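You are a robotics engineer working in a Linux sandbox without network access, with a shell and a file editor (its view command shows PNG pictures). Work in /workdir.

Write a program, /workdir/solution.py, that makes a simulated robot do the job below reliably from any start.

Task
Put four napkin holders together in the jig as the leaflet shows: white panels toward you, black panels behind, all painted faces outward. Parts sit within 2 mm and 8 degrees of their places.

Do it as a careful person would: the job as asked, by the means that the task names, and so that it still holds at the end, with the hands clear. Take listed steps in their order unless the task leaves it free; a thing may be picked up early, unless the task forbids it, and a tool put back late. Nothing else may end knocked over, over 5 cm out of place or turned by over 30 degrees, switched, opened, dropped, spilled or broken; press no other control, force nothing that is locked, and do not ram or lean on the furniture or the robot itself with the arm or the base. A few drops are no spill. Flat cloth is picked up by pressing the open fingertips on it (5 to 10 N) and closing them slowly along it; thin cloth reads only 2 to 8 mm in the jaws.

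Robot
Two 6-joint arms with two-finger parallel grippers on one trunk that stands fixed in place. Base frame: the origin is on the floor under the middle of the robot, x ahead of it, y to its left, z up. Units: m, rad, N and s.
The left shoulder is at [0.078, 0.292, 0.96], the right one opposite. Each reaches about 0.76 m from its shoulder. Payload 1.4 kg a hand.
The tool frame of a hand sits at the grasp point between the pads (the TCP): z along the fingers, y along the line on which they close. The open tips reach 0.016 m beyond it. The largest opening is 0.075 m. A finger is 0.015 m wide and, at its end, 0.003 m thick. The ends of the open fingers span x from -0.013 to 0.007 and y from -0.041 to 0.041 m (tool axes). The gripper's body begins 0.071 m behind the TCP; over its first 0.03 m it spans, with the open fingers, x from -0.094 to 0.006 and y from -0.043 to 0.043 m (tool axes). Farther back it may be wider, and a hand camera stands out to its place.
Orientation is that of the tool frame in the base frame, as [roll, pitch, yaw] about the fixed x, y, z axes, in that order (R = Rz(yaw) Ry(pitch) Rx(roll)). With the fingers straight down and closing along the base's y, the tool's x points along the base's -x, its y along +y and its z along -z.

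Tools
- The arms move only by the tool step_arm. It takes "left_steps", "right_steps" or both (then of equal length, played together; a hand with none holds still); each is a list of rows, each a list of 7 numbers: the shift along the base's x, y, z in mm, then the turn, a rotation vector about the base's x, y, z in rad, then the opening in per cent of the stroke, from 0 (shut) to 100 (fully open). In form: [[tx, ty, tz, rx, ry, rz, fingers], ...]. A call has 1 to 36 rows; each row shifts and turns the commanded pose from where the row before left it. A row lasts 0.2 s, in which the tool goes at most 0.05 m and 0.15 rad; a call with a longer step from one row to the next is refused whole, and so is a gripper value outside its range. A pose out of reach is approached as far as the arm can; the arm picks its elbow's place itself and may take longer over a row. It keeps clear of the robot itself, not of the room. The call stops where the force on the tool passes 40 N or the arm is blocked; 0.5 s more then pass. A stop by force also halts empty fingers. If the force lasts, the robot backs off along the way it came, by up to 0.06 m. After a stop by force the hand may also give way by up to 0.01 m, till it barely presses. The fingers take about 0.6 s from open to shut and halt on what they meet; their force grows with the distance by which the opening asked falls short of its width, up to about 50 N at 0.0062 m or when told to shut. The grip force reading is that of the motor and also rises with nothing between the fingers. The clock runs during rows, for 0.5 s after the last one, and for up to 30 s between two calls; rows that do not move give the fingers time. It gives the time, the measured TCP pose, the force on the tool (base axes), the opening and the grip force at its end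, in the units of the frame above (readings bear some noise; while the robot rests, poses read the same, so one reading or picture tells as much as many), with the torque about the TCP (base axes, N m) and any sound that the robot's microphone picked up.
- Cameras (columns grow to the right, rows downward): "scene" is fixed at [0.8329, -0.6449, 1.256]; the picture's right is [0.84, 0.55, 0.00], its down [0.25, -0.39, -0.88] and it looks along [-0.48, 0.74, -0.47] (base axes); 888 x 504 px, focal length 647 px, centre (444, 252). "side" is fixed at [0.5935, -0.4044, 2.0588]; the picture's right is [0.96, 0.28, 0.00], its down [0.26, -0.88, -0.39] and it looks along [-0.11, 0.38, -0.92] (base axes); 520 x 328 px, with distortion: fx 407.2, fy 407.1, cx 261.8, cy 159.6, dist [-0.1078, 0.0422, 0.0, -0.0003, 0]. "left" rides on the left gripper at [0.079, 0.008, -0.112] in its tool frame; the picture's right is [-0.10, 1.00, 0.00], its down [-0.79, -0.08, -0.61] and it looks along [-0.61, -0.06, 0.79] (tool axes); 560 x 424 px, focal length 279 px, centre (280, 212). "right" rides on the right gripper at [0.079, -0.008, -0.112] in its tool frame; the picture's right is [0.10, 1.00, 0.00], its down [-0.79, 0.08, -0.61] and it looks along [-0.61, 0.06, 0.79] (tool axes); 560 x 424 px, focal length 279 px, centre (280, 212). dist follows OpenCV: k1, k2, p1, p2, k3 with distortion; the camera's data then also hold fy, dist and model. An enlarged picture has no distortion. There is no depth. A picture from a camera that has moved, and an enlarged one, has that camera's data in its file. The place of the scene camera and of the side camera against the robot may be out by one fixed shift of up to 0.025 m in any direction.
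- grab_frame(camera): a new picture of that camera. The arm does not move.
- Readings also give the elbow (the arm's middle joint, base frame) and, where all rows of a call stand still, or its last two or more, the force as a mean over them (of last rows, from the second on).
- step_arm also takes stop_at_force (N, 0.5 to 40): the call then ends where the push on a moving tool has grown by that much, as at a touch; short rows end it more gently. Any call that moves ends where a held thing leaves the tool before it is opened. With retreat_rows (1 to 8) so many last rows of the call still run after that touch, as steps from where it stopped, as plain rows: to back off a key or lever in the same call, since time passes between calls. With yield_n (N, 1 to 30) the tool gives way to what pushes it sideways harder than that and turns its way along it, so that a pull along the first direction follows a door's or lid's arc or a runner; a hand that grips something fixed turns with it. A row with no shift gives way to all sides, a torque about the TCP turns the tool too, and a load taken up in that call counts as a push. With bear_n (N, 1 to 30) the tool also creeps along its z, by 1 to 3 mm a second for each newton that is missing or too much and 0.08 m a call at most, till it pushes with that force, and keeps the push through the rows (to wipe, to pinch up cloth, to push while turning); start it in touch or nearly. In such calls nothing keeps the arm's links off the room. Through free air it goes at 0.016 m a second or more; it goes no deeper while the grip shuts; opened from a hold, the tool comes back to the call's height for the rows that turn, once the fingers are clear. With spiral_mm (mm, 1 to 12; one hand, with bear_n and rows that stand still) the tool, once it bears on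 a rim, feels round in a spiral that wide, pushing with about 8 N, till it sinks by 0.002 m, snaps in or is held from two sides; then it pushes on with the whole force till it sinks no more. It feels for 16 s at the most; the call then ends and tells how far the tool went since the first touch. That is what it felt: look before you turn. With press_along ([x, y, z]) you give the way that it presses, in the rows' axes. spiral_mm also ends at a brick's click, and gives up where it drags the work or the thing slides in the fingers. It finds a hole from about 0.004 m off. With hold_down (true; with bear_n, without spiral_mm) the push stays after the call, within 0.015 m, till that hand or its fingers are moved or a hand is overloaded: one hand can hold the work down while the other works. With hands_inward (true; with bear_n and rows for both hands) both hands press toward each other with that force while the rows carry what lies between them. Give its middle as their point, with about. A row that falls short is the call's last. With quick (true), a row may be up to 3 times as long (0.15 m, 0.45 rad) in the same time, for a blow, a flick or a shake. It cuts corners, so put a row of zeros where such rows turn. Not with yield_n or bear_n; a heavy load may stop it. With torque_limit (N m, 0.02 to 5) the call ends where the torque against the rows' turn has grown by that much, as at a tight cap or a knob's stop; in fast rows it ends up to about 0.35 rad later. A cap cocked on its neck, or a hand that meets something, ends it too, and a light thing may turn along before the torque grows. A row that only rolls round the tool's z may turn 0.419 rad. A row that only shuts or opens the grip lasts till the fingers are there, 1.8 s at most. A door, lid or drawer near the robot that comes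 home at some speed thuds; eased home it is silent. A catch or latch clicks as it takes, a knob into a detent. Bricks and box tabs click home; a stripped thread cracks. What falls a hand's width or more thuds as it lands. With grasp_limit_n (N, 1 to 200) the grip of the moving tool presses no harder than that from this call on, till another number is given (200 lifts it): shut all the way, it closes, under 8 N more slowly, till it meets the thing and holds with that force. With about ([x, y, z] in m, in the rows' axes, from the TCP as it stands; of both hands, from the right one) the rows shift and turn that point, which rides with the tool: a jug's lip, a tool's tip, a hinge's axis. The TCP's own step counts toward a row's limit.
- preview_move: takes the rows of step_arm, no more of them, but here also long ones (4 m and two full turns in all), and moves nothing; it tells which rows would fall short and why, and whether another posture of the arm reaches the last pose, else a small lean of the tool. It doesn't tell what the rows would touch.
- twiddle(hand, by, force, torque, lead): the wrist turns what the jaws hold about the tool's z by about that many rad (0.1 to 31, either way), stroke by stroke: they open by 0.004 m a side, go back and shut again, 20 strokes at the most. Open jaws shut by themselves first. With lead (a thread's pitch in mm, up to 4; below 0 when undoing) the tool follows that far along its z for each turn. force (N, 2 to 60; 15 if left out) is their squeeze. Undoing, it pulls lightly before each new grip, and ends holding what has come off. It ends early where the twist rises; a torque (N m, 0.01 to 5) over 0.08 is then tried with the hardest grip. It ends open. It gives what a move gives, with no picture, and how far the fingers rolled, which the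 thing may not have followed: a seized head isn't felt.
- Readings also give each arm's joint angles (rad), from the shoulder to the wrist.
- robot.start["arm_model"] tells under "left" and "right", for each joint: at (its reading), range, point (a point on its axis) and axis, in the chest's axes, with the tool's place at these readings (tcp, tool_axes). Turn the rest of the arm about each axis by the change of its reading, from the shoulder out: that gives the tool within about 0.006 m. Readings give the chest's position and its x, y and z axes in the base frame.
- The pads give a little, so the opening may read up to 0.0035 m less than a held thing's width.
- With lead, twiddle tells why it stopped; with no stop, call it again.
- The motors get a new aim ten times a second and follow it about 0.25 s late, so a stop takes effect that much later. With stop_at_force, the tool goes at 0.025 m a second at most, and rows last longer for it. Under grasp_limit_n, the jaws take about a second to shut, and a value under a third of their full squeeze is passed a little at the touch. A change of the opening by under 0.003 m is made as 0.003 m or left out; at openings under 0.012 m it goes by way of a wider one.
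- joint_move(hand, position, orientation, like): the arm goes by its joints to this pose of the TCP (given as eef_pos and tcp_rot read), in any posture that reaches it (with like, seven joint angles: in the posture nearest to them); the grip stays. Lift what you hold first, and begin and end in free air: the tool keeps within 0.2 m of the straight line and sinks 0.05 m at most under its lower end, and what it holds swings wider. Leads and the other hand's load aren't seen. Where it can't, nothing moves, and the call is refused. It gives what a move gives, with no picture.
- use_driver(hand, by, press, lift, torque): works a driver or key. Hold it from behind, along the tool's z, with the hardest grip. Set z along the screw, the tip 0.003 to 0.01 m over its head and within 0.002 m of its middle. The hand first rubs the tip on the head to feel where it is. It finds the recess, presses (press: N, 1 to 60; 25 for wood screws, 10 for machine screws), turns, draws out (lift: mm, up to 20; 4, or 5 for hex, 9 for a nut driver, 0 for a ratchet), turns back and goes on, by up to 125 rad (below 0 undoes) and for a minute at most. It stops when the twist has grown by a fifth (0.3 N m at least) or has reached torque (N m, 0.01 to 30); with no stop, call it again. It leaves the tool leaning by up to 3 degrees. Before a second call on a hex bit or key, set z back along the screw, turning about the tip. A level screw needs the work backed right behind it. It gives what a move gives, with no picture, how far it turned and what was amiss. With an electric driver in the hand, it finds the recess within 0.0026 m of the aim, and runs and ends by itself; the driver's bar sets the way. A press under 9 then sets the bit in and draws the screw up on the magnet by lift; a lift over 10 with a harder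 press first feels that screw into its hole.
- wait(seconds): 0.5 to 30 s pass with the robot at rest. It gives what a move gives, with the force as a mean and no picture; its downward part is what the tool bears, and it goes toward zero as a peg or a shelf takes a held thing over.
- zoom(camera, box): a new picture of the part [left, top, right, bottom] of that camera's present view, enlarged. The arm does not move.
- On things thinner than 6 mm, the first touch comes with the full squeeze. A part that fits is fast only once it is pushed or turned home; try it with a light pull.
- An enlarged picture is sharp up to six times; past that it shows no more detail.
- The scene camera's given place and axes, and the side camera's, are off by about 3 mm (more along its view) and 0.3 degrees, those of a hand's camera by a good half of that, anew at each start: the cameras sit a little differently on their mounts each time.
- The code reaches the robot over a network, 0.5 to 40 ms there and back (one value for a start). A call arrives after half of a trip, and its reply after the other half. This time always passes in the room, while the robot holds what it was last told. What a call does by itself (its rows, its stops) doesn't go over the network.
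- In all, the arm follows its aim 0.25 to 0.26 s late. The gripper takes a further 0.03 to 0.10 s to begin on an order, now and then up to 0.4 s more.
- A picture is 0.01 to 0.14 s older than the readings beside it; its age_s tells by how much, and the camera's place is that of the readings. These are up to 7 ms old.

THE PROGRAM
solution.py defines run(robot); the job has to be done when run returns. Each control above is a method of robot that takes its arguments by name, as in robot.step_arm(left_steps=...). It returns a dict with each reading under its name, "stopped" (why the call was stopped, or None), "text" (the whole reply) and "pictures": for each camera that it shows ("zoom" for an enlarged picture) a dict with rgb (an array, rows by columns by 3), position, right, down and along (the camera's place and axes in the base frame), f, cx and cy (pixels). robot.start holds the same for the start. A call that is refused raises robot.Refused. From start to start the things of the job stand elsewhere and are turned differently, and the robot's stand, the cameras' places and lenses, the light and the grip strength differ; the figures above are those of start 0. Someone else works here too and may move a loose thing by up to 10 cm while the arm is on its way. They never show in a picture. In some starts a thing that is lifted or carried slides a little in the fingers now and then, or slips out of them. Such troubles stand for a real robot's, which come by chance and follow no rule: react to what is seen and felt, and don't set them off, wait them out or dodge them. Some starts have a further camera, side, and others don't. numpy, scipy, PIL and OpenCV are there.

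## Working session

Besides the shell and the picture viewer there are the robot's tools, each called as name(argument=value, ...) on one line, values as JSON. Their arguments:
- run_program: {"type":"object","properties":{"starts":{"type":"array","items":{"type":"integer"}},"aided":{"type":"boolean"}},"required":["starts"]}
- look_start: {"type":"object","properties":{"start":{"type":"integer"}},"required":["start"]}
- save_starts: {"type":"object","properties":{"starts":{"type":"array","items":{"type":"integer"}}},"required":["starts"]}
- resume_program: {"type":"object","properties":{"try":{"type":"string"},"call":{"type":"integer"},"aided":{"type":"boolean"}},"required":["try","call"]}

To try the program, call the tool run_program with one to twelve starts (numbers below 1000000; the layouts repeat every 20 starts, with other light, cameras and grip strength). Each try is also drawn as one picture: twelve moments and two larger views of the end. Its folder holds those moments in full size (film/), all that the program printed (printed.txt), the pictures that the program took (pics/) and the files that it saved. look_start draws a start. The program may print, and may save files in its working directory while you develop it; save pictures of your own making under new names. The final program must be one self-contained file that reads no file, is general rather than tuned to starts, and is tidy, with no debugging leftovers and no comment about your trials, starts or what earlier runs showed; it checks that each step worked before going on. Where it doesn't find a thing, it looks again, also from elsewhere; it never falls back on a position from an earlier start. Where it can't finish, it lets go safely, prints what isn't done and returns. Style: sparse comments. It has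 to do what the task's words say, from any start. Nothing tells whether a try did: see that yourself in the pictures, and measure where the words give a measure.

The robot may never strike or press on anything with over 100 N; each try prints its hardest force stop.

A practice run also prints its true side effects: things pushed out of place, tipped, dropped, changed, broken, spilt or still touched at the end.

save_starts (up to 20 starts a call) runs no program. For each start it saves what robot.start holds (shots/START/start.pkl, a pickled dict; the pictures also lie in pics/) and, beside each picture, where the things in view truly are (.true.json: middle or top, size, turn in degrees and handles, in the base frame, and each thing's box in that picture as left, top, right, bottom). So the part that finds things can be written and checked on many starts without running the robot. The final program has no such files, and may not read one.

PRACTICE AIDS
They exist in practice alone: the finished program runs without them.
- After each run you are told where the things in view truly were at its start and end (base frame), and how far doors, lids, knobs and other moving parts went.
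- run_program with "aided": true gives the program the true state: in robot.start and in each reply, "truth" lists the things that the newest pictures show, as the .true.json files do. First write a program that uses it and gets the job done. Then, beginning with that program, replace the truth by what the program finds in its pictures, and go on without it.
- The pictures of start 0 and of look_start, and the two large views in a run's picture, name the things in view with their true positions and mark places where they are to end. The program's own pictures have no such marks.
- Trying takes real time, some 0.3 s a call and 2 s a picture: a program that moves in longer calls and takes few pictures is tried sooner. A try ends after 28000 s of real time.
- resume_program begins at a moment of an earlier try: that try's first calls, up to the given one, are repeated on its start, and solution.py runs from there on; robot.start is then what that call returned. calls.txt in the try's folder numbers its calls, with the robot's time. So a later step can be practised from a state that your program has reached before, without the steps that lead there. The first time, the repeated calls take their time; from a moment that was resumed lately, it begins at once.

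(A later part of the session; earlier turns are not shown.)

```bash
cd /workdir && cat parts/e_cell.py
```

```text
# ---------------------------------------------------------------- finding things

FIELD = np.stack(np.meshgrid(np.arange(-0.57, 0.57, 0.003), np.arange(-0.23, 0.3, 0.003), 0.012), -1)[:, :, 0]
CORNERS = np.array([(1, 1, 0), (-1, 1, 0), (-1, -1, 0), (1, -1, 0)])
RACKS = [(kind, shift(x, y, 0.0115)) for kind, x in (("white", -0.23), ("black", 0.23))
         for y in (-0.072, -0.024, 0.024, 0.072)]


class Part(Body):
    def __init__(self, kind, T, racked=False):
        super().__init__(SHAPES[kind], T)
        self.kind, self.skin = kind, SKINS[kind]
        self.racked, self.seat = racked, None
        self.half = np.array([50, 25, 2.75] if kind == "base" else [50, 34.5, 1.45]) * MM

    @property
    def top(self):
        """The frame of the face that looks up."""
        return max((self.T @ face for face in FACES[self.kind]), key=lambda T: T[2, 2])

    @property
    def underside(self):
        """Points all over the lower face, in the frame of the top."""
        return grid(np.linspace(-1, 1, 25), np.linspace(-1, 1, 13), -1).T * (self.half * [1, 1, 2] - [1.5 * MM, 1.5 * MM, 0])

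    @property
    def on_table(self):
        return self.top[2, 3] < 2 * self.half[2] + 2 * MM

    def level(self):
        """The nearest pose in which the faces are level."""
        top = self.top
        return shift(*top[:3, 3]) @ rot("z", math.atan2(top[1, 0], top[0, 0])) @ inv(top) @ self.T


def matches(layers, points, reach, count):
    """Level poses, best first, at which score maps are high on some areas of a pattern and low on others.

    A layer is a map and a function that gives these two areas from the pattern's |x| and |y|.
    """
    pitch = points[0, 1, 0] - points[0, 0, 0]
    x, y = np.meshgrid(*[np.arange(-int(reach / pitch), int(reach / pitch) + 1) * pitch] * 2)
    angles = np.arange(0, math.pi, 5 * DEG)
    merits = np.zeros((len(angles), *points.shape[:2]))
    for merit, c, s in zip(merits, np.cos(angles), np.sin(angles)):
        for score, areas in layers:
            high, low = areas(abs(c * x + s * y), abs(c * y - s * x))
            kernel = 0.65 * high / high.sum() - 0.35 * low / low.sum()
            merit += cv2.filter2D(np.float32(score), -1, kernel, borderType=cv2.BORDER_CONSTANT)
    for _ in range(count):
        k, row, column = np.unravel_index(merits.argmax(), merits.shape)
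        yield shift(*points[row, column]) @ rot("z", angles[k]), merits[k, row, column]
        merits[:, norm(points - points[row, column], axis=2) < 0.04] = -1


def framed(half_length, half_width, band):
    def areas(x, y):
        beyond = np.maximum(x - half_length, y - half_width)
        return beyond < 0, (beyond >= 0) & (beyond < band)
    return areas


def bare_table(x, y):
    covered = (y < 0.092) & ((x < 0.135) | (abs(x - 0.23) < 0.063) | (abs(x - 0.375) < 0.045))
    return (x < 0.47) & (y < 0.15) & ~covered, covered


def tone(rgb):
    """Colour features in which shade counts for less than hue."""
    r, g, b = np.moveaxis(np.log(np.asarray(rgb) + 10.0), -1, 0)
    return np.stack([r - g, b - g, 0.5 * g], -1)


def likeness(seen, expected, colour):
    """From -1 where a pixel looks as expected to 1 where it has this colour."""
    seen, expected, colour = tone(seen), tone(expected), tone(colour)
    contrast = ((colour - expected) ** 2).sum(-1)
    score = (((seen - expected) ** 2).sum(-1) - ((seen - colour) ** 2).sum(-1)) / (contrast + 1e-6)
    return np.clip(1.5 * score, -1, 1) * (contrast > 0.04)


def balanced(view):
    """The picture, scaled so that the table has its usual green."""
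    pixels = view.rgb[::4, ::4].reshape(-1, 3)
    green = pixels[(pixels[:, 1] > 1.2 * pixels[:, 0]) & (pixels[:, 1] > 1.12 * pixels[:, 2]) & (pixels[:, 1] > 40)]
    return GREEN / np.percentile(green, 60, axis=0) if len(green) > 100 else np.ones(3)


def streaks(image):
    """For each of twelve bearings, how plainly a straight edge runs through each pixel."""
    x, y = np.meshgrid(*[np.arange(-12, 13)] * 2)
    shade, strength = np.log(image + 15), []
    for bearing in np.arange(12) * 15 * DEG:
        c, s = math.cos(bearing), math.sin(bearing)
        kernel = (c * y - s * x) * np.exp(-((c * y - s * x) / 1.6) ** 2 - ((c * x + s * y) / 9) ** 2)
        strength.append(norm(cv2.filter2D(shade, -1, kernel / kernel[kernel > 0].sum()), axis=2))
    strength = np.array(strength)
    return np.clip(strength / 0.2 - 0.8, 0, 1) * (strength > 0.8 * strength.max(0))


class Traces:
    """The edges in a picture that the known things do not account for."""
    MOOT = 0.25

    def __init__(self, view, scene):
        pixels = np.stack(np.meshgrid(*(np.arange(n, dtype=float) for n in view.size)), -1)
        self.view = view
        self.depth, colour, owner = view.cast(pixels, scene + view.covers)
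        foreign = maximum_filter((owner == 1) | (owner >= len(scene)) | view.overshoots(pixels, self.depth), 9)
        moot = maximum_filter(streaks(colour) > 0.3, (1, 7, 7)) | foreign
        fresh = np.float32(streaks(view.rgb) * ~moot)
        self.maps = {width: np.maximum(uniform_filter(maximum_filter(fresh, (1, width, width)), (1, width // 2, width // 2)),
                                       self.MOOT * moot) for width in (19, 11, 5)}

    def match(self, corners, width):
        """How well the picture bears out each of these outlines; zero where it tells nothing."""
        share = (np.arange(6)[:, None] + 0.5) / 6
        pixels, depth = self.view.project(corners)
        points = np.float32(np.concatenate([pixels, depth[..., None]], -1))
        sides = np.roll(points, -1, axis=1) - points
        bearing = np.rint(np.arctan2(sides[..., 1], sides[..., 0]) / (15 * DEG)).astype(int)[..., None] % 12
        (a, b), (c, d) = np.moveaxis(sides[:, :2, :2], 0, -1)
        broad = np.minimum(abs(a * d - b * c) / (a * a + b * b + c * c + d * d + 1) / 0.15, 1)
        points = points[:, :, None] + share * sides[:, :, None]
        column, row = np.moveaxis(np.clip(points[..., :2], 0, self.view.size - 1).astype(int), -1, 0)
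        shown = self.view.holds(points[..., :2]) & (points[..., 2] < self.depth[row, column] + 4 * MM)
        return broad * np.mean(shown * (self.maps[width][bearing, row, column] - self.MOOT), axis=(1, 2))


def outlines(traces, half, spots):
    """Poses, best first, of a rectangle with these half sides that lies or leans near the spots and fits the traces."""
    def merit(poses, width):
        points = carry(poses, CORNERS * half)
        return sum(trace.match(points, width) for trace in traces) + 30 * np.minimum(points[..., 2].min(1) + 2 * MM, 0)

    poses = []
    for batch in np.array_split(spots, len(spots) // 20000):
        heading, spin = random.uniform(-math.pi, math.pi, (2, len(batch)))
        tries = rot("z", heading) @ rot("x", random.uniform(0, 1.25, len(batch)) ** 2)
        tries = tries @ rot("z", np.where(random.uniform(size=len(batch)) < 0.5, 0, spin))
        tries[:, :3, 3] = batch - carry(tries, CORNERS * half)[..., 2].min(1, keepdims=True) * [0, 0, 1]
        poses.append(tries[np.argsort(-merit(tries, 19))[:60]])
    poses = np.vstack(poses)
    for width, count in ((19, 400), (11, 150), (5, 60)):
        for _ in range(6):
            steps = random.normal(size=(len(poses), 24, 6)) * random.uniform(size=(len(poses), 24, 1)) * width
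            steps[:, 0] = 0
            tries = np.repeat(poses, 24, axis=0)
            tries[:, :3, 3] += steps[..., :3].reshape(-1, 3) * 0.4 * MM
            tries[:, :3, :3] = Rotation.from_rotvec(steps[..., 3:].reshape(-1, 3) * 0.6 * DEG).as_matrix() @ tries[:, :3, :3]
            merits = merit(tries, width).reshape(-1, 24)
            poses = tries[np.arange(len(poses)) * 24 + merits.argmax(1)]
        poses = poses[np.argsort(-merits.max(1))[:count]]
    poses = poses[merit(poses, 5) > 0.35]
    while len(poses):
        yield poses[0]
        same = (norm((poses - poses[0])[:, :3, 3], axis=1) < 0.01) & (abs(poses[:, :3, 2] @ poses[0, :3, 2]) > 0.97)
        poses = poses[~same]


def looks_right(part, views, scene):
    """Whether the pictures show paint and raw board on those faces of a part that should have them."""
    votes = [np.zeros(0, bool)]
    for view, (face, raw) in itertools.product(views, zip(FACES[part.kind], (False, True))):
        points = carry(part.T @ face, grid(np.linspace(-0.85, 0.85, 12), np.linspace(-0.8, 0.8, 8), 0).T * part.half)
        points = points[view.shows(points, scene + [part])]
        sight = (view.T - part.T @ face)[:3, 3]
        if len(points) > 20 and (part.T @ face)[:3, 2] @ sight > 0.25 * norm(sight):
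            r, _, b = (view.sample(view.project(points)[0][None])[0] * balanced(view)).T
            votes.append(np.full(len(points), (np.mean(r + 8 > 1.55 * (b + 8)) > 0.7) == raw))
    votes = np.concatenate(votes)
    return len(votes) > 0 and votes.mean() > 0.7


class Cell:
    """The robot, and all that is known of what stands before it."""

    def __init__(self, robot):
        self.robot, self.rig = robot, None
        self.chest = shift(*robot.start["chest position"])
        self.unseen = np.where(abs(FIELD[..., 0]) < 0.48, 1, 0.2)
        self.hints = np.zeros_like(self.unseen)
        self.station = Body(station_solids())
        self.leaflet = Body(leaflet_solids(330), shift(y=0.11))
        self.arms = left, right = Arm(self, "left"), Arm(self, "right")
        left.other, right.other = right, left
        self.parts = [Part(kind, T, racked=True) for kind, T in RACKS]

    def note(self, reply):
        for arm in self.arms:
            before = arm.q
            arm.read(reply)
            if self.rig:
                self.rig.moved(arm, arm.q - before)
        self.sync()
        for arm in self.arms:
            if arm.load and arm.opening < max(1 * MM, arm.width - 8 * MM):
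                part, arm.load = arm.load, None
                self.lose(part)

    def forget(self, part):
        """Count a part as missing, most likely near where it last was."""
        self.parts.remove(part)
        self.unseen = 0.1 + np.exp(-(norm(FIELD[..., :2] - part.T[:2, 3], axis=2) / 0.1) ** 2) * 5

    def lose(self, part):
        self.forget(part)
        raise Setback(f"a {part.kind} part is no longer where it was")

    def wait(self, seconds):
        self.note(self.robot.wait(seconds=seconds))

    def sync(self):
        for arm in self.arms:
            if arm.load:
                arm.load.T = arm.tool @ inv(arm.grasp)

    def shoot(self, camera, box=None):
        if box is None:
            return View(self.robot.grab_frame(camera=camera)["pictures"][camera])
        return View(self.robot.zoom(camera=camera, box=[float(x) for x in box])["pictures"]["zoom"])

    def scene(self, *without):
        held = [arm.load for arm in self.arms]
        return [self.station, self.leaflet] + [part for part in self.parts if part not in held + list(without)]

    def trunk(self):
        return Body(TRUNK, self.rig.floor() @ self.chest)

    def obstacles(self, arm, *without):
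        load = [arm.other.load] if arm.other.load and arm.other.load not in without else []
        return self.scene(*without) + [self.trunk()] + arm.other.bodies() + load

    def spot_station(self, view, doubt):
        """The station's pose in the robot's base frame, if this picture shows it."""
        points = np.stack(np.meshgrid(np.arange(0.1, 1.0, 0.005), np.arange(-0.8, 0.8, 0.005), TABLE_HEIGHT + 0.014), -1)
        points, view.T = points[:, :, 0], view.stated
        pixels, depth = view.project(points)
        r, g, b = np.moveaxis(view.sample(pixels) * balanced(view), -1, 0)
        wood = (r > 1.05 * g) & (g > 0.7 * r) & (b < 0.65 * r) & (r > 90)
        shown = view.holds(pixels) & (depth > 0)
        layers = [(np.where(wood, 1, -1) * shown, framed(0.135, 0.095, 0.03)),
                  (np.where((g > 1.15 * r) & (g > 1.1 * b), 1.5, -1.5) * shown, bare_table)]
        for T, _ in matches(layers, points, 0.5, 4):
            T = T @ shift(z=-0.014) @ rot("z", 0 if T[:2, 1] @ T[:2, 3] > 0 else math.pi)
            view.T = inv(T) @ view.stated
            whole = Body(self.station.solids + [moved(solid, part.T) for part in self.parts for solid in part.solids])
            for prior in (doubt, spread(3, 1)):
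                result = fit_body([view], whole, [], prior)
            found = T @ whole.T
            if result.share > 0.45 and result.count > 120:
                return shift(*found[:2, 3], TABLE_HEIGHT) @ rot("z", math.atan2(found[1, 0], found[0, 0]))
        return None

    def find_station(self):
        station = self.spot_station(View(self.robot.start["pictures"]["scene"]), spread(12, (0.4, 0.4, 2)))
        rough = station is None
        for swing in (0, -0.5, 0.5):
            for arm in self.arms:
                if station is None:
                    arm.sweep(arm.rest * [0, 1, 1, 1, 1, 1] + [swing, 0.2, -0.2, -0.3, 0, 0])
                    station = self.spot_station(self.shoot(arm.side), spread(10, 3))
        if station is None:
            raise Setback("the jig is not to be seen")
        self.rig = Rig(station, rough)

    def scene_view(self):
        view = self.shoot("scene")
        view.T = self.rig.floor() @ view.stated
        view.covers = [body for arm in self.arms for body in arm.bodies()] + [self.trunk()]
        view.placed = fit_camera(view, [self.station], self.scene(), spread(14, 0.4)).share > 0.45
        return view

    def find_leaflet(self, views):
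        x, y, yaw = grid(np.arange(-0.16, 0.17, 0.01), np.arange(0.09, 0.33, 0.008), np.arange(-24, 25, 3) * DEG)
        tries = shift(x, y) @ rot("z", yaw)
        along, up = grid(np.linspace(-0.2, 0.2, 9), [0.03, 0.1, 0.2, 0.35, 0.6])
        face = np.c_[along, up * 0.134, up * 0.265]
        beside = np.vstack([face[abs(along) > 0.19] * [1.1, 1, 1], face[up < 0.05] * [1, 0, 0] - [0, 0.01, 0]])
        merit = 0
        for view in views:
            pixels = np.stack(np.meshgrid(*(np.arange(0, n, 4.0) for n in view.size)), -1)
            score = likeness(view.sample(pixels) * balanced(view), GREEN, WHITE) * (view.cast(pixels, view.covers)[2] < 0)
            for points, sign in ((face, 1), (beside, -1)):
                pixels, depth = view.project(carry(tries, points))
                column, row = np.moveaxis(np.clip(pixels, 0, view.size - 4).astype(int) // 4, -1, 0)
                merit += sign * (score[row, column] * view.holds(pixels) * (depth > 0)).mean(1)
        scene, most = [body for body in self.scene() if body is not self.leaflet], 30
        for T in (tries[np.argmax(merit)], self.leaflet.T):
            leaflet = Body(leaflet_solids(), T)
            result = fit_body(views, leaflet, scene, spread((12, 6, 0.5), (0.2, 0.2, 2)))
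            if result.share > 0.4 and result.count > most:
                self.leaflet, most = leaflet, result.count

    def loose(self, kind=None):
        return [part for part in self.scene()[2:] if not part.seat and kind in (None, part.kind)]

    def refit(self, part, views, priors, others=()):
        """Correct a part's pose from pictures: True if it is there, False if it is gone, None if it is hidden.

        Wider priors are tried only where the first fit is poor, and other poses to start from where all fail.
        """
        before, held, best = part.T, [arm.load for arm in self.arms if arm.load], None
        scene = self.scene() + held
        # An empty pocket has the outline of a lying base.
        least, count = 0.6 if part.kind == "base" and part not in held else 0.45, 20
        for prior in priors:
            part.T = before
            result = fit_body(views, part, scene, prior)
            if result.share > least and result.count > count:
                best, least, count = part.T, result.share + 0.1, result.count
                if result.share > 0.65:
                    break
        for part.T in others if best is None else ():
            other = fit_body(views, part, scene, priors[-1])
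            if other.share > 0.6 and other.count > count:
                best, count = part.T, other.count
                if other.share > 0.85:
                    break
        part.T = before if best is None else best
        return True if best is not None else False if result.against > 35 and result.share < 0.33 else None

    def ground(self, part, view):
        """One picture tells distance poorly: slide a lying part along the line of sight till it rests on something."""
        if part.top[2, 2] > math.cos(1.5 * DEG):
            part.T = part.level()
        sight = (part.top - view.T)[:3, 3]
        if part.top[2, 2] < 0.8 or sight[2] > -0.2 * norm(sight):
            return
        slides = np.arange(5, -5, -0.25)[:, None] * MM * sight / sight[2]
        touching = clearance(carry(part.top, part.underside) + slides[:, None], 0, self.scene(part)) < 0.1 * MM
        if touching.any() and not touching[0]:
            before, part.T = part.T, shift(*slides[touching.argmax()]) @ part.T
            if not self.refit(part, [view], [spread((2, 2, 0.1), (0.1, 0.1, 2))]):
                part.T = before

    def missing(self):
        return [kind for kind in SHAPES if sum(part.kind == kind for part in self.parts) < 4]

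    def try_lying(self, view, kind, face, T):
        """The part of this kind that lies with this face up about where the picture shows T, if there is one."""
        ray = np.r_[(T - view.T)[:3, 3] / (T - view.T)[2, 3], 0, 0, 0]
        best, most = None, 55
        for turn in [0] if kind == "base" else [0, math.pi]:
            for height in np.arange(0.003, 0.04, 0.001):
                part = Part(kind, nudged(T, ray * (height - T[2, 3])) @ rot("z", turn) @ inv(face))
                if clearance(carry(part.T, part.skin)[None], 0, self.scene()[:1] + self.loose("base"))[0] > -0.5 * MM:
                    break
            fit_body([view], part, self.scene(), spread((4, 4, 1), (8, 8, 4), T) + np.outer(ray, ray) * (6 * MM) ** 2)
            result = fit_body([view], part, self.scene(), spread(2, 4))
            known = clearance((part.T @ face)[None, None, :3, 3], 0, self.parts)[0] < 2 * MM
            if result.share > (0.7 if kind == "base" else 0.6) and result.count > most and not known:
                best, most = part, result.count
        # A shaded tray or rack can pass for a panel, but it has no edges beyond the known ones.
        if best and kind != "base" and Traces(view, self.scene()).match(carry(best.top[None], CORNERS * best.half), 5)[0] < 0.2:
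            return None
        return best

    def signs(self, view):
        """Where a picture shows the table, and how much it looks there like each face of each missing kind."""
        pixels, depth = view.project(FIELD)
        met, expected, owner = view.cast(pixels, self.scene() + view.covers)
        visible = view.holds(pixels) & (depth > 0) & (met > depth - 0.03) & (owner < len(self.scene())) & (owner != 1)
        seen = view.sample(pixels) * balanced(view)
        return visible, [(kind, face, likeness(seen, expected, colour) * visible)
                         for kind in self.missing() for face, colour in zip(FACES[kind], (PAINT[kind], WOOD))]

    def tally(self, view):
        """Note how much of the table this picture covers, and where it hints at a missing part."""
        visible, signs = self.signs(view)
        covered = minimum_filter(visible & (FIELD[..., 1] > TABLE_EDGE), 5)
        self.unseen *= np.where(covered, 0.25, 1)
        self.hints *= ~covered
        for *_, score in signs:
            self.hints = np.maximum(self.hints, covered * minimum_filter(score, 5))

    def discover(self, view):
        """Update the loose parts from this picture."""
        for part in self.loose():
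            if not part.racked and self.refit(part, [view], [spread(2, 2), spread(5, 5)]) is False:
                self.parts.remove(part)
        for kind, face, score in self.signs(view)[1]:
            for T, merit in matches([(score, framed(0.05, 0.025 if kind == "base" else 0.035, 0.012))], FIELD, 0.081, 5):
                if merit < 0.33 or kind not in self.missing():
                    break
                self.parts += filter(None, [self.try_lying(view, kind, face, T)])
        for part in self.loose():
            if not part.racked and view.shows(part.top[None, :3, 3], self.scene())[0]:
                self.ground(part, view)
        self.tally(view)

    def rummage(self, views, around, haunts):
        """Seek the missing parts by their outlines, however they lie or lean, and in the haunts that they may slide into."""
        scene = self.scene()
        traces = [Traces(view, scene) for view in views]
        spots = around * [1, 1, 0] + random.uniform((-1, -1, 0), 1, (200000, 3)) ** [1, 1, 3] * [0.13, 0.13, 0.09]
        for kind in self.missing():
            part, best, most = Part(kind, np.eye(4)), None, 50
            middle = FACES[kind][0] @ shift(z=-part.half[2])
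            flips, turns = grid((0, math.pi), [0] if kind == "base" else (0, math.pi))
            ways = rot("x", flips) @ rot("z", turns) @ inv(middle)
            tries = [T @ way for T in itertools.islice(outlines(traces, part.half, spots), 5) for way in ways]

            def plausible():
                known = clearance((part.T @ middle)[None, None, :3, 3], 0, self.parts)[0] < 2 * MM
                return not known and looks_right(part, views, scene)

            for part.T in tries + [T for owner, T in haunts if owner == kind]:
                if plausible():
                    for prior in (spread(3, 4), spread(1, 1.5)):
                        result = fit_body(views, part, scene, prior)
                    free = clearance(carry(part.T, part.skin)[None], 0, scene[1:])[0]
                    log("   CAND", six(part.T), "%.2f %d %.1f" % (result.share, result.count, free / MM))
                    if free > -5 * MM and result.share > 0.62 and result.count * result.share > most and plausible():
                        best, most = part.T, result.count * result.share
            if best is not None:
                self.parts.append(Part(kind, best))

    def nearest_arms(self, point):
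        return sorted(self.arms, key=lambda arm: norm((self.rig.floor() @ arm.root)[:2, 3] - point[:2]) + bool(arm.load))

    def search(self, haunts):
        """Look over the table for the missing parts, first where they are most likely."""
        views, overview = [], self.scene_view()
        if overview.placed:
            self.tally(overview)
        for count in range(14):
            worth = self.unseen * (1 + 200 * self.hints) * (FIELD[..., 1] < 0.2) * (FIELD[..., 1] > TABLE_EDGE)
            worth = cv2.GaussianBlur(worth, (0, 0), 20, borderType=cv2.BORDER_CONSTANT)
            spot = FIELD[np.unravel_index(worth.argmax(), worth.shape)]
            self.unseen *= np.where(norm(FIELD - spot, axis=2) < 0.08, 0.5, 1)
            # From above, a panel that stands shows only its edge.
            slanted = count % 2 and "base" not in self.missing()
            facing = np.array([0, -slanted, 1.0]) + random.normal(size=3) * [0.3, 0.2, 0]
            for arm in self.nearest_arms(spot):
                with contextlib.suppress(Setback):
                    arm.other.park()
                    view = arm.face([spot * [1, 1, 0] + [0, 0, 0.04]], span=(0.23, 0.3), facing=facing)
                    self.discover(view)
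                    views += [view] if view.placed else []
                    break
            if self.missing() and len(views) > 1:
                self.rummage(views[-3:], spot, haunts)
            if not self.missing():
                return
        raise Setback(f"a {self.missing()[0]} part is not to be found")

    def survey(self):
        """Find the jig and the leaflet, and teach each hand's camera where it is."""
        self.find_station()
        views = [view for view in [self.scene_view()] if view.placed]
        if views:
            self.find_leaflet(views)
        for arm in self.nearest_arms(np.zeros(3))[::-1]:
            for attempt in range(4):
                arm.other.park()
                view = arm.face([[0, 0, 0.04]], span=(0.3, 0.36))
                if view.placed and not arm.calibrated:
                    self.discover(view)
                    arm.calibrate()
                    view = arm.locate()
                if view.placed and (arm.calibrated or attempt > 1):
                    break
            else:
                raise Setback(f"the {arm.side} hand's camera does not make out the jig")
            views.append(view)
            self.find_leaflet(views)
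            self.discover(view)
```

```bash
cd /workdir && cat parts/g_job.py
```

```text
# ---------------------------------------------------------------- the job

LEAN, PLAY = 2.5 * DEG, spread(0.5, (3, 0.5, 0.5))


def squared(part, grasp):
    """A grasp as the closed jaws make it: on the part's middle plane and square to it."""
    axis = np.eye(3)[abs(grasp[:3, 1]).argmax()]
    middle = (part.solids[0].low + part.solids[0].high) / 2
    closing = grasp[:3, 1] * np.sign(grasp[:3, 1] @ axis)
    return nudged(grasp, np.r_[axis * (middle - grasp[:3, 3]), np.cross(closing, axis)])


def sits(part, place):
    limits = np.repeat([MM, DEG], 3) * ((2.5, 2.5, 2, 12, 2, 2) if place.pocket else (1.8, 1.8, 1.4, 1.8, 1.4, 1.6))
    return any(np.all(abs(gap(T, part.T)) < limits) for T in place.variants())


def lean(place):
    return abs(gap(place.T, place.part.T)[3])


class Job:
    def __init__(self, robot):
        self.cell = Cell(robot)
        self.plan = Planner(self.cell)
        rows = [[Place(f"{row} {side}", "base", shift(x, y, 0.0175)) for side, x in (("left", -0.064), ("right", 0.064))]
                for row, y in (("back", 0.046), ("front", -0.046))]
        slots = [("black", shift(y=0.02) @ HALF_TURN), ("white", shift(y=-0.02))]
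        # The leaflet's order: all bases, then row by row from the back, black before white.
        self.steps = [rows[0] + rows[1]] + [[Place(pocket.name, kind, T, pocket) for pocket in row]
                                            for row in rows for kind, T in slots]
        self.places = [place for step in self.steps for place in step]
        self.walls = [place for place in self.places if place.pocket]
        self.fumbles, self.doubt = 0, False

    # -- taking

    def sight(self, arm, part, needed=False):
        """Find a part again from close by. Unless that is needed, it may be hidden."""
        view = arm.shoot(arm.frame(carry(part.T, part.corners), 190))
        priors = [spread((0.5, 0.3, 0.2), (1, 0.2, 0.3))] if part.racked else [spread(2, 3), spread(6, 7)]
        seen = self.cell.refit(part, [view], priors)
        if seen is False or needed and not seen:
            self.cell.lose(part)
        return view

    def arrive(self, arm, part, tool, opening):
        """Go to a tool pose near a part, and tell whether the part lies as expected."""
        planned = part.T
        arm.other.park()
        arm.grip(opening)
        arm.travel(arm.joints(tool))
        if not arm.locate().placed and part.racked:
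            raise Setback("the rack is not to be made out")
        self.cell.ground(part, self.sight(arm, part, needed=part.top[2, 2] > 0.8))
        return amiss(planned, part.T) < 5 * MM

    def clasp(self, arm, part, width):
        before = arm.asked
        arm.grip(0)
        if not max(width - 0.0045, 1.2 * MM) < arm.opening < width + 0.003:
            arm.grip(before)
            raise Setback(f"the {arm.side} hand did not get the {part.kind} part")
        arm.load, arm.width, arm.grasp = part, width, squared(part, inv(part.T) @ arm.tool)
        part.racked = False
        self.cell.sync()

    def pick(self, arm, part, grip):
        lift, bodies = rise(part.kind), self.plan.surroundings(part)
        for opening in np.minimum(grip.opening + np.array([0.009, 0.004, 0]), STROKE):
            if np.isfinite(effort(arm, part.T @ grip.poses, opening, lift, bodies, stretch=True)[0]):
                break
        by_faces = grip.width < 0.01

        def tool(back):
            return approach(part, grip, back)[0]

        def look():
            return arm.locate() if by_faces else self.sight(arm, part)

        as_planned = self.arrive(arm, part, tool(0.06 if leans(part, grip) else lift), opening)
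        if not as_planned and np.isinf(effort(arm, part.T @ grip.poses, opening, lift, bodies, 1, stretch=True)[0]):
            return
        arm.steer(lambda: tool(0.04 if by_faces else 0.016), look, 2 * MM)
        arm.steer(lambda: tool(0), look, 1.5 * MM, 3, pace=5 * MM, stop_at_force=28)
        if amiss(arm.tool, tool(0)) > 5.5 * MM or not by_faces and (arm.tool - tool(0))[2, 3] > 2.8 * MM:
            arm.balk(arm.joints(tool(0)))
        log("   GRIP err", gap(tool(0), arm.tool) * U)
        self.clasp(arm, part, grip.width)
        start = arm.tool
        arm.move(shift(z=0.024 if by_faces else 0.018) @ start, pace=4 * MM)
        arm.move(shift(z=lift) @ start)

    def drag(self, part):
        """Slide a part over the table with the shut fingertips, at its side or on its face."""
        way = self.plan.coaxing(part)
        if way is None:
            raise Setback(f"a {part.kind} part lies out of reach")
        arm, touch, slide, pushes, end = way
        grip = inv(part.T) @ touch
        log("   STROKE", arm.side, "push" if pushes else "draw", six(touch), slide / MM, "to", six(end))

        def look():
            self.cell.ground(part, self.sight(arm, part))

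        as_planned = self.arrive(arm, part, shift(z=0.03) @ touch, 0)
        if not as_planned and np.isinf(effort(arm, part.T @ grip[None], 0, 0.03, self.plan.surroundings(part), 1.5, True)[0]):
            return
        for height in (0.012, 0.001) if pushes else (0.003,):
            arm.steer(lambda: shift(z=height) @ part.T @ grip, look, 1.8 * MM, stop_at_force=28)
        way = [arm.tool]
        if not pushes:
            tip = inv(part.top) @ part.T @ grip @ shift(z=0.016)
            hooks = -tip[2, 2] < math.cos(UPRIGHT) - 0.01
            way.append(shift(z=(part.T @ grip - arm.tool)[2, 3] - (0.011 if hooks else 0.005)) @ arm.tool)
            way.append(shift(*part.top[:3, 1] * np.sign(tip[1, 3]) * 0.012 * hooks) @ way[-1])
        way.append(shift(*slide) @ way[-1])
        arm.follow(way + [shift(z=0.015) @ way[-1]], 4 * MM, stop_at_force=28)
        arm.move(shift(z=0.03) @ arm.tool)
        part.T = end
        self.cell.forget(part)
        self.plan.failures += 0.5

    # -- holding

    def gauge(self, arm, views):
        """Correct the held part's pose in the hand from pictures."""
        slides = [spread((2, 0.5, 2), (0.6, 2, 0.6), arm.tool), spread((8, 3, 8), (3, 10, 3), arm.tool)]
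        pads = arm.tool @ shift(z=0.01)
        swivels = pads @ rot("y", np.array([22, -22, 44, -44, 66, -66, 88, -88]) * DEG) @ inv(pads) @ arm.load.T
        if not self.cell.refit(arm.load, views, slides, swivels):
            raise Setback(f"the {arm.load.kind} part is not to be made out in the hand")
        arm.grasp = inv(arm.load.T) @ arm.tool

    @staticmethod
    def release(arm):
        start, arm.load = arm.tool, None
        arm.grip(arm.width + 0.009)
        arm.move(shift(z=0.045) @ start, pace=8 * MM)

    def lay_down(self, arm, tool):
        arm.other.park()
        arm.travel(arm.joints(shift(z=0.045) @ tool))
        arm.locate()
        arm.steer(lambda: tool, arm.locate, 1.5 * MM, 3, pace=6 * MM, stop_at_force=20)
        self.release(arm)

    def discard(self, arm):
        part = arm.load
        self.lay_down(arm, self.plan.dumping(arm))
        self.cell.forget(part)

    def hand_over(self, giver, places):
        taker, part = giver.other, giver.load
        q, grip = self.plan.meeting(giver, places)
        taker.park()
        giver.travel(q)
        giver.locate()
        taker.grip(grip.width + 0.023)

        def tool(back):
            return part.T @ grip.poses[0] @ shift(z=-back)

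        # The taker sees the part edge on as it closes in, so it has a look at the face beforehand.
        face = part.T @ FACES[part.kind][0]
        towards = (tool(0.05) @ taker.mount - face)[:3, 3]
        towards /= norm(towards)
        normal = face[:3, 2] * np.sign(face[:3, 2] @ (towards + [0, 0, 1]))
        facing = towards + 0.8 * normal + [0, 0, 0.4]
        taker.face([face[:3, 3] + 0.006 * normal], span=(0.17, 0.24), facing=facing)
        self.gauge(giver, [taker.shoot(taker.frame(carry(part.T, part.corners), 190))])
        taker.travel(taker.joints(tool(0.05)))
        taker.steer(lambda: tool(0.035), None, 3 * MM)
        try:
            taker.steer(lambda: tool(0), None, 2 * MM, 3, pace=6 * MM, stop_at_force=20)
            self.clasp(taker, part, grip.width)
        except Setback:
            taker.move(tool(0.05), pace=8 * MM)
            raise
        giver.load = None
        giver.grip(giver.width + 0.021)
        giver.move(giver.tool @ shift(z=-0.05), pace=8 * MM)

    # -- setting in

    def lay_in(self, arm, home, look):
        """Dip one corner of a base into its pocket, then lay it flat against the end wall and the side wall in turn."""
        corners = CORNERS * [0.05, 0.025, 0] - [0, 0, 0.0055]
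        pivots = shift(*corners.T)
        edges = home @ pivots @ rot("x", -7 * DEG * CORNERS[:, 1]) @ inv(pivots)
        dips = edges @ pivots @ rot("y", 3.5 * DEG * CORNERS[:, 0]) @ inv(pivots)
        cost = effort(arm, shift(z=0.006) @ dips @ arm.grasp, 0.05, 0.01, self.plan.surroundings(), slack=1)
        k = np.argmin(cost + random.uniform(0, 0.2, 4))
        dip, edge = dips[k], edges[k]

        def tool(T, along, across, up=1.2):
            return shift(*(home[:3, :3] @ (CORNERS[k] * [along, across, 0]) + [0, 0, up]) * MM) @ T @ arm.grasp

        def heights():
            return (carry(arm.load.T, corners) - carry(home, corners))[:, 2]

        arm.steer(lambda: tool(dip, -3, -3, 7), look, 3 * MM, 2)
        for _ in range(3):
            arm.move(tool(dip, -3, -3), pace=2.5 * MM)
            look()
            if heights()[k] < 2.5 * MM:
                break
        # It hovers meanwhile: pressed down, it would not slide, and pressed sideways, it would not sink.
        arm.follow([arm.tool, tool(dip, 4, -3), tool(edge, 3.5, -3), tool(edge, 0, -2), tool(edge, 0, 4),
                    tool(home, 0, 3.5), tool(home, 0, 0, 0), tool(home, 0, 0, -3)], 2 * MM)
        look()
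        return heights().max() < 2.4 * MM

    @staticmethod
    def slot_in(arm, place, look):
        """Lower a panel's tabs into their slots; where they land beside them, lift, correct and lower again."""
        def tool(up):
            return shift(z=up) @ place.T @ arm.grasp

        def height():
            return carry(inv(place.T) @ arm.load.T, [[-0.03, 0, 0], [0.03, 0, 0]])[:, 2].max()

        arm.steer(lambda: tool(0.008), look, 1.6 * MM, 3)
        way = [arm.tool]
        for _ in range(6):
            step = damped(gap(arm.load.T, place.T)) * [1, 1, 0, 1, 1, 1]
            above = nudged(way[-1], step) if len(way) > 1 else nudged(arm.tool, step)
            depth = 0.011 if len(way) > 1 else (arm.load.T - place.T)[2, 3] + 0.0025
            arm.follow(way + [above, shift(z=-depth) @ above], 1.8 * MM)
            look()
            log("   LAND", gap(place.T, arm.load.T) * U)
            if (arm.load.T - place.T)[2, 3] > 7.5 * MM:
                return False
            if (arm.load.T - place.T)[2, 3] < 3 * MM:
                for _ in range(2):
                    if height() > 1 * MM:
                        arm.move(shift(z=-0.002) @ tool(0), pace=1 * MM)
                        look()
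                return height() < 3.5 * MM
            way = [arm.tool, shift(z=0.011) @ arm.tool]
        return False

    def insert(self, arm, place):
        cell, part, helper = self.cell, arm.load, arm.other
        way = np.argmin(self.plan.placing(arm, part, held(arm), place, slack=1))

        def tool(height):
            return shift(z=height) @ place.variants()[way] @ arm.grasp

        helper.park()
        arm.travel(arm.joints(tool(rise(part.kind))))
        arm.locate()
        around = carry(place.T, grid((-0.06, 0.06), (-0.03, 0.03), (-0.005, 0.02)).T)
        if place.pocket:
            arm.move(tool(0.03))
            helper.face(carry(place.T, grid((-0.04, 0, 0.04), 0, 0.004).T), span=(0.16, 0.24),
                        facing=(0, -0.82, 0.57), bodies=arm.bodies(arm.joints(tool(0))))

        def second_view():
            return [helper.locate(helper.frame(np.vstack([around, carry(part.T, part.corners)])))] if place.pocket else []

        def look():
            views = [arm.locate(arm.frame(around, 260))] + second_view()
            if not any(view.placed for view in views):
                raise Setback("the jig is not to be made out")
            if place.pocket:
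                cell.refit(place.pocket.part, views, [spread((0.3, 0.3, 0.02), (0.02, 0.02, 0.3))])
            self.gauge(arm, views)
            log("   LOOK err", gap(place.variants()[way], part.T) * U)
            return views

        for _ in range(4):
            self.verify(look())
            if not np.isfinite(self.plan.placing(arm, part, held(arm), place, slack=1.5)[way, 0]):
                raise Setback(f"the {part.kind} part lies badly in the hand")
            arm.steer(lambda: tool(0.014), look, 4 * MM)
            if self.slot_in(arm, place, look) if place.pocket else self.lay_in(arm, place.variants()[way], look):
                break
            arm.move(shift(z=0.016) @ arm.tool, pace=5 * MM)
        else:
            raise Setback(f"the {part.kind} part does not go in")
        self.release(arm)
        cell.wait(1.5)
        views = [arm.locate(arm.frame(around, 260))] + second_view()
        if not cell.refit(part, views, [PLAY if place.pocket else spread(1, 1.5), spread(5, 6)]):
            cell.lose(part)
        log("   FINAL err", gap(place.variants()[way], part.T) * U)
        if not sits(part, place):
            raise Setback(f"the {part.kind} part does not sit")
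        if not place.pocket:
            part.T = part.T @ HALF_TURN if way else part.T
            part.T = nudged(place.T, gap(place.T, part.T) * [1, 1, 0, 0, 0, 1])
        place.part, part.seat, self.plan.failures = part, place, 0
        arm.barred, helper.barred = [], []
        self.verify(views, place)
        self.steady(place)

    # -- keeping the panels up

    def overlook(self):
        """Pictures of the holders from both sides."""
        views = []
        for arm in self.cell.nearest_arms(np.zeros(3))[::-1]:
            arm.other.park()
            with contextlib.suppress(Setback):
                arm.face([[0, 0, 0.1]], span=(0.2, 0.28), facing=(-0.45 if arm.side == "left" else 0.45, -0.45, 0.77))
                views.append(arm.locate(arm.frame(grid((-0.13, 0.13), (-0.09, 0.09), (0, 0.09)).T)))
        if not any(view.placed for view in views):
            raise Setback("the holders are not to be made out")
        return views

    def upset(self, views, *known):
        """The places whose panels, by these pictures, do not stand as they should."""
        views = [view for view in views if view.placed]
        for place in self.walls[::-1]:
            if place.part and views and place not in known:
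                before = place.part.T
                seen = self.cell.refit(place.part, views, [PLAY])
                log("   VERIFY", place.kind, place.name, seen, gap(place.T, place.part.T) * U)
                if seen is False or not sits(place.part, place):
                    place.part.T = before
                    yield place

    def verify(self, views, *known):
        """Check on the standing panels in passing. A glimpse can only raise a doubt."""
        for place in self.upset(views, *known):
            place.alarms += 1
            if place.alarms <= 2:
                self.doubt = True
                raise Setback(f"the {place.name} {place.kind} panel seems to have left its place")

    def inspect(self):
        """Look the holders over, and open the places whose panels have left them."""
        for place in self.upset(self.overlook()):
            self.cell.forget(place.part)
            place.part = None
        self.doubt = False

    def right(self, place):
        """The slots leave a panel room to lean; taking hold of it from above sets it upright."""
        place.rightings += 1
        arm, tool = self.plan.righting(place)
        raised = shift(z=0.045) @ tool
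        if arm.room(arm.joints(np.array([tool, raised])), arm.other.bodies()).min() < TRANSIT:
            arm.other.park()
        arm.grip(0.021)
        arm.travel(arm.joints(raised))
        arm.steer(lambda: raised, arm.locate, 2 * MM)
        arm.steer(lambda: shift(z=0.002) @ tool, arm.locate, 1.5 * MM, 2, pace=6 * MM, stop_at_force=20)
        arm.grip(0)
        arm.width, place.part.T = 0.003, place.T
        arm.move(shift(z=-0.002) @ arm.tool)
        self.release(arm)
        self.cell.wait(1.5)
        self.verify([arm.locate(arm.frame(carry(place.T, grid((-0.06, 0.06), (-0.045, 0.045), (0, 0.04)).T), 260))])

    def steady(self, touched=None):
        """Set upright the panels that lean, the worst first; True if there was none."""
        for count in itertools.count():
            leaning = [place for place in self.walls if place.part and place.rightings < 12
                       and lean(place) > LEAN * (0.6 if place is touched else 1)]
            if not leaning:
                return count == 0
            touched = max(leaning, key=lean)
            self.right(touched)

    # -- the whole

    def deliver(self, arm):
        """Set the held part in; where this grip is unfit or has failed twice, change it."""
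        part, plan = arm.load, self.plan
        places = plan.open_places(part, self.due(part.kind))
        if not places or self.fumbles >= 5:
            return self.discard(arm)
        if arm.width > 0.01:
            with contextlib.suppress(Setback):
                self.gauge(arm, [arm.shoot(arm.frame(carry(part.T, part.corners)))])
        costs = [plan.placing(arm, part, held(arm), place, slack=1).min() for place in places]
        log("HOLD", arm.side, six(arm.grasp), np.array(costs))
        if np.isfinite(costs).any() and self.fumbles != 2:
            return self.insert(arm, places[np.argmin(costs)])
        if part.kind == "base" and arm.grasp[2, 2] < 0:
            return self.lay_down(arm, plan.resting_spot(arm, [pocket for pocket in self.steps[0] if not pocket.part]))
        return self.hand_over(arm, places)

    def choose(self, places):
        """Pick up the most fitting part for one of these places, or make one fit to be picked up."""
        cell, plan, kind, options = self.cell, self.plan, places[0].kind, []
        for part in cell.loose(kind):
            way = plan.fetch(part, places)
            if not way and part.top[2, 2] < 0.8:
                way = plan.fetch(part, places, slack=1) or plan.fetch(part, places, slack=2.5)
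            if not way and part.racked:
                continue
            cost = way[1].cost[0] if way else 5 * REGRIP + random.uniform(0, 1 + 10 * plan.failures)
            cost -= 6 * REGRIP * any(plan.covers(part, place) for place in places) + 3 * REGRIP * (not part.racked)
            # Far black panels go first, while the hand can lean over the jig; near white ones while places are many.
            options.append((cost + {"base": 0, "black": -2000, "white": 100}[kind] * part.T[1, 3], part, way))
        if not options:
            raise Setback(f"the {kind} parts are out of reach")
        _, part, way = min(options, key=lambda option: option[0])
        log("CHOOSE", kind, six(part.T), [round(o[0], 1) for o in options], way and (way[0].side, six(way[1].poses[0]), way[1].cost))
        if way:
            self.pick(way[0], part, way[1])
        else:
            self.drag(part)

    def withdraw(self):
        """Let go of what has tumbled in the jaws, and lift the hands that are down among things."""
        for arm in self.cell.arms:
            if not arm.load and not arm.asked and arm.opening > 1.5 * MM:
                arm.grip(0.03)
            if arm.room(arm.q[None], self.cell.scene(), cargo=arm.cargo)[0] < TRANSIT:
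                arm.move(shift(z=0.045) @ arm.tool, pace=8 * MM)

    def due(self, kind=None):
        """The open places of the first step that is not held up by a stray part of another kind."""
        steps = [[place for place in step if not place.part and kind in (None, place.kind)] for step in self.steps]
        for places in filter(None, steps):
            strays = [part for part in self.cell.loose() if part.kind != places[0].kind]
            if not places[0].pocket or not any(self.plan.covers(part, place) for part in strays for place in places):
                return places
        return next(filter(None, steps), [])

    def recover(self):
        """Find the missing parts. A panel that turns out to stand in its place stays there."""
        places = [place for place in self.places if not place.part]
        self.cell.search(RACKS + [(place.kind, place.T) for place in places])
        for place in places:
            for part in self.cell.loose(place.kind):
                if place.pocket and sits(part, place):
                    place.part, part.seat = part, place

    def advance(self):
        """Do what comes next; True once all is done and checked."""
        holder = next((arm for arm in self.cell.arms if arm.load), None)
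        if self.doubt:
            self.inspect()
        elif self.cell.missing():
            self.recover()
        elif holder:
            self.deliver(holder)
        elif self.due():
            self.choose(self.due())
        else:
            self.inspect()
            return not self.due() and self.steady()
        return False

    def work(self):
        for _ in range(250):
            try:
                if self.plan.failures:
                    self.withdraw()
                if self.advance():
                    return
                self.fumbles = 0
            except (Setback, self.cell.robot.Refused) as reason:
                log("SETBACK", reason)
                self.plan.failures += 1
                self.fumbles += 1
                if self.plan.failures > 16:
                    raise
        raise Setback("the work makes no headway")

    def leave(self):
        """Lay down whatever is still held, and take the hands clear."""
        for arm in sorted(self.cell.arms, key=lambda arm: arm.load is not None) * 2:
            with contextlib.suppress(Setback, self.cell.robot.Refused):
                self.withdraw()
                if arm.load:
                    self.discard(arm)
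                arm.park()


def run(robot):
    job = Job(robot)
    try:
        job.cell.survey()
        job.work()
    except Exception as reason:
        print(f"Stopped: {reason}.")
    if job.cell.rig:
        job.leave()
    undone = [f"{place.name} {place.kind}" for place in job.places if not place.part or lean(place) > LEAN]
    print(f"Not done: {', '.join(undone)}." if undone else "The four napkin holders are put together.")
```

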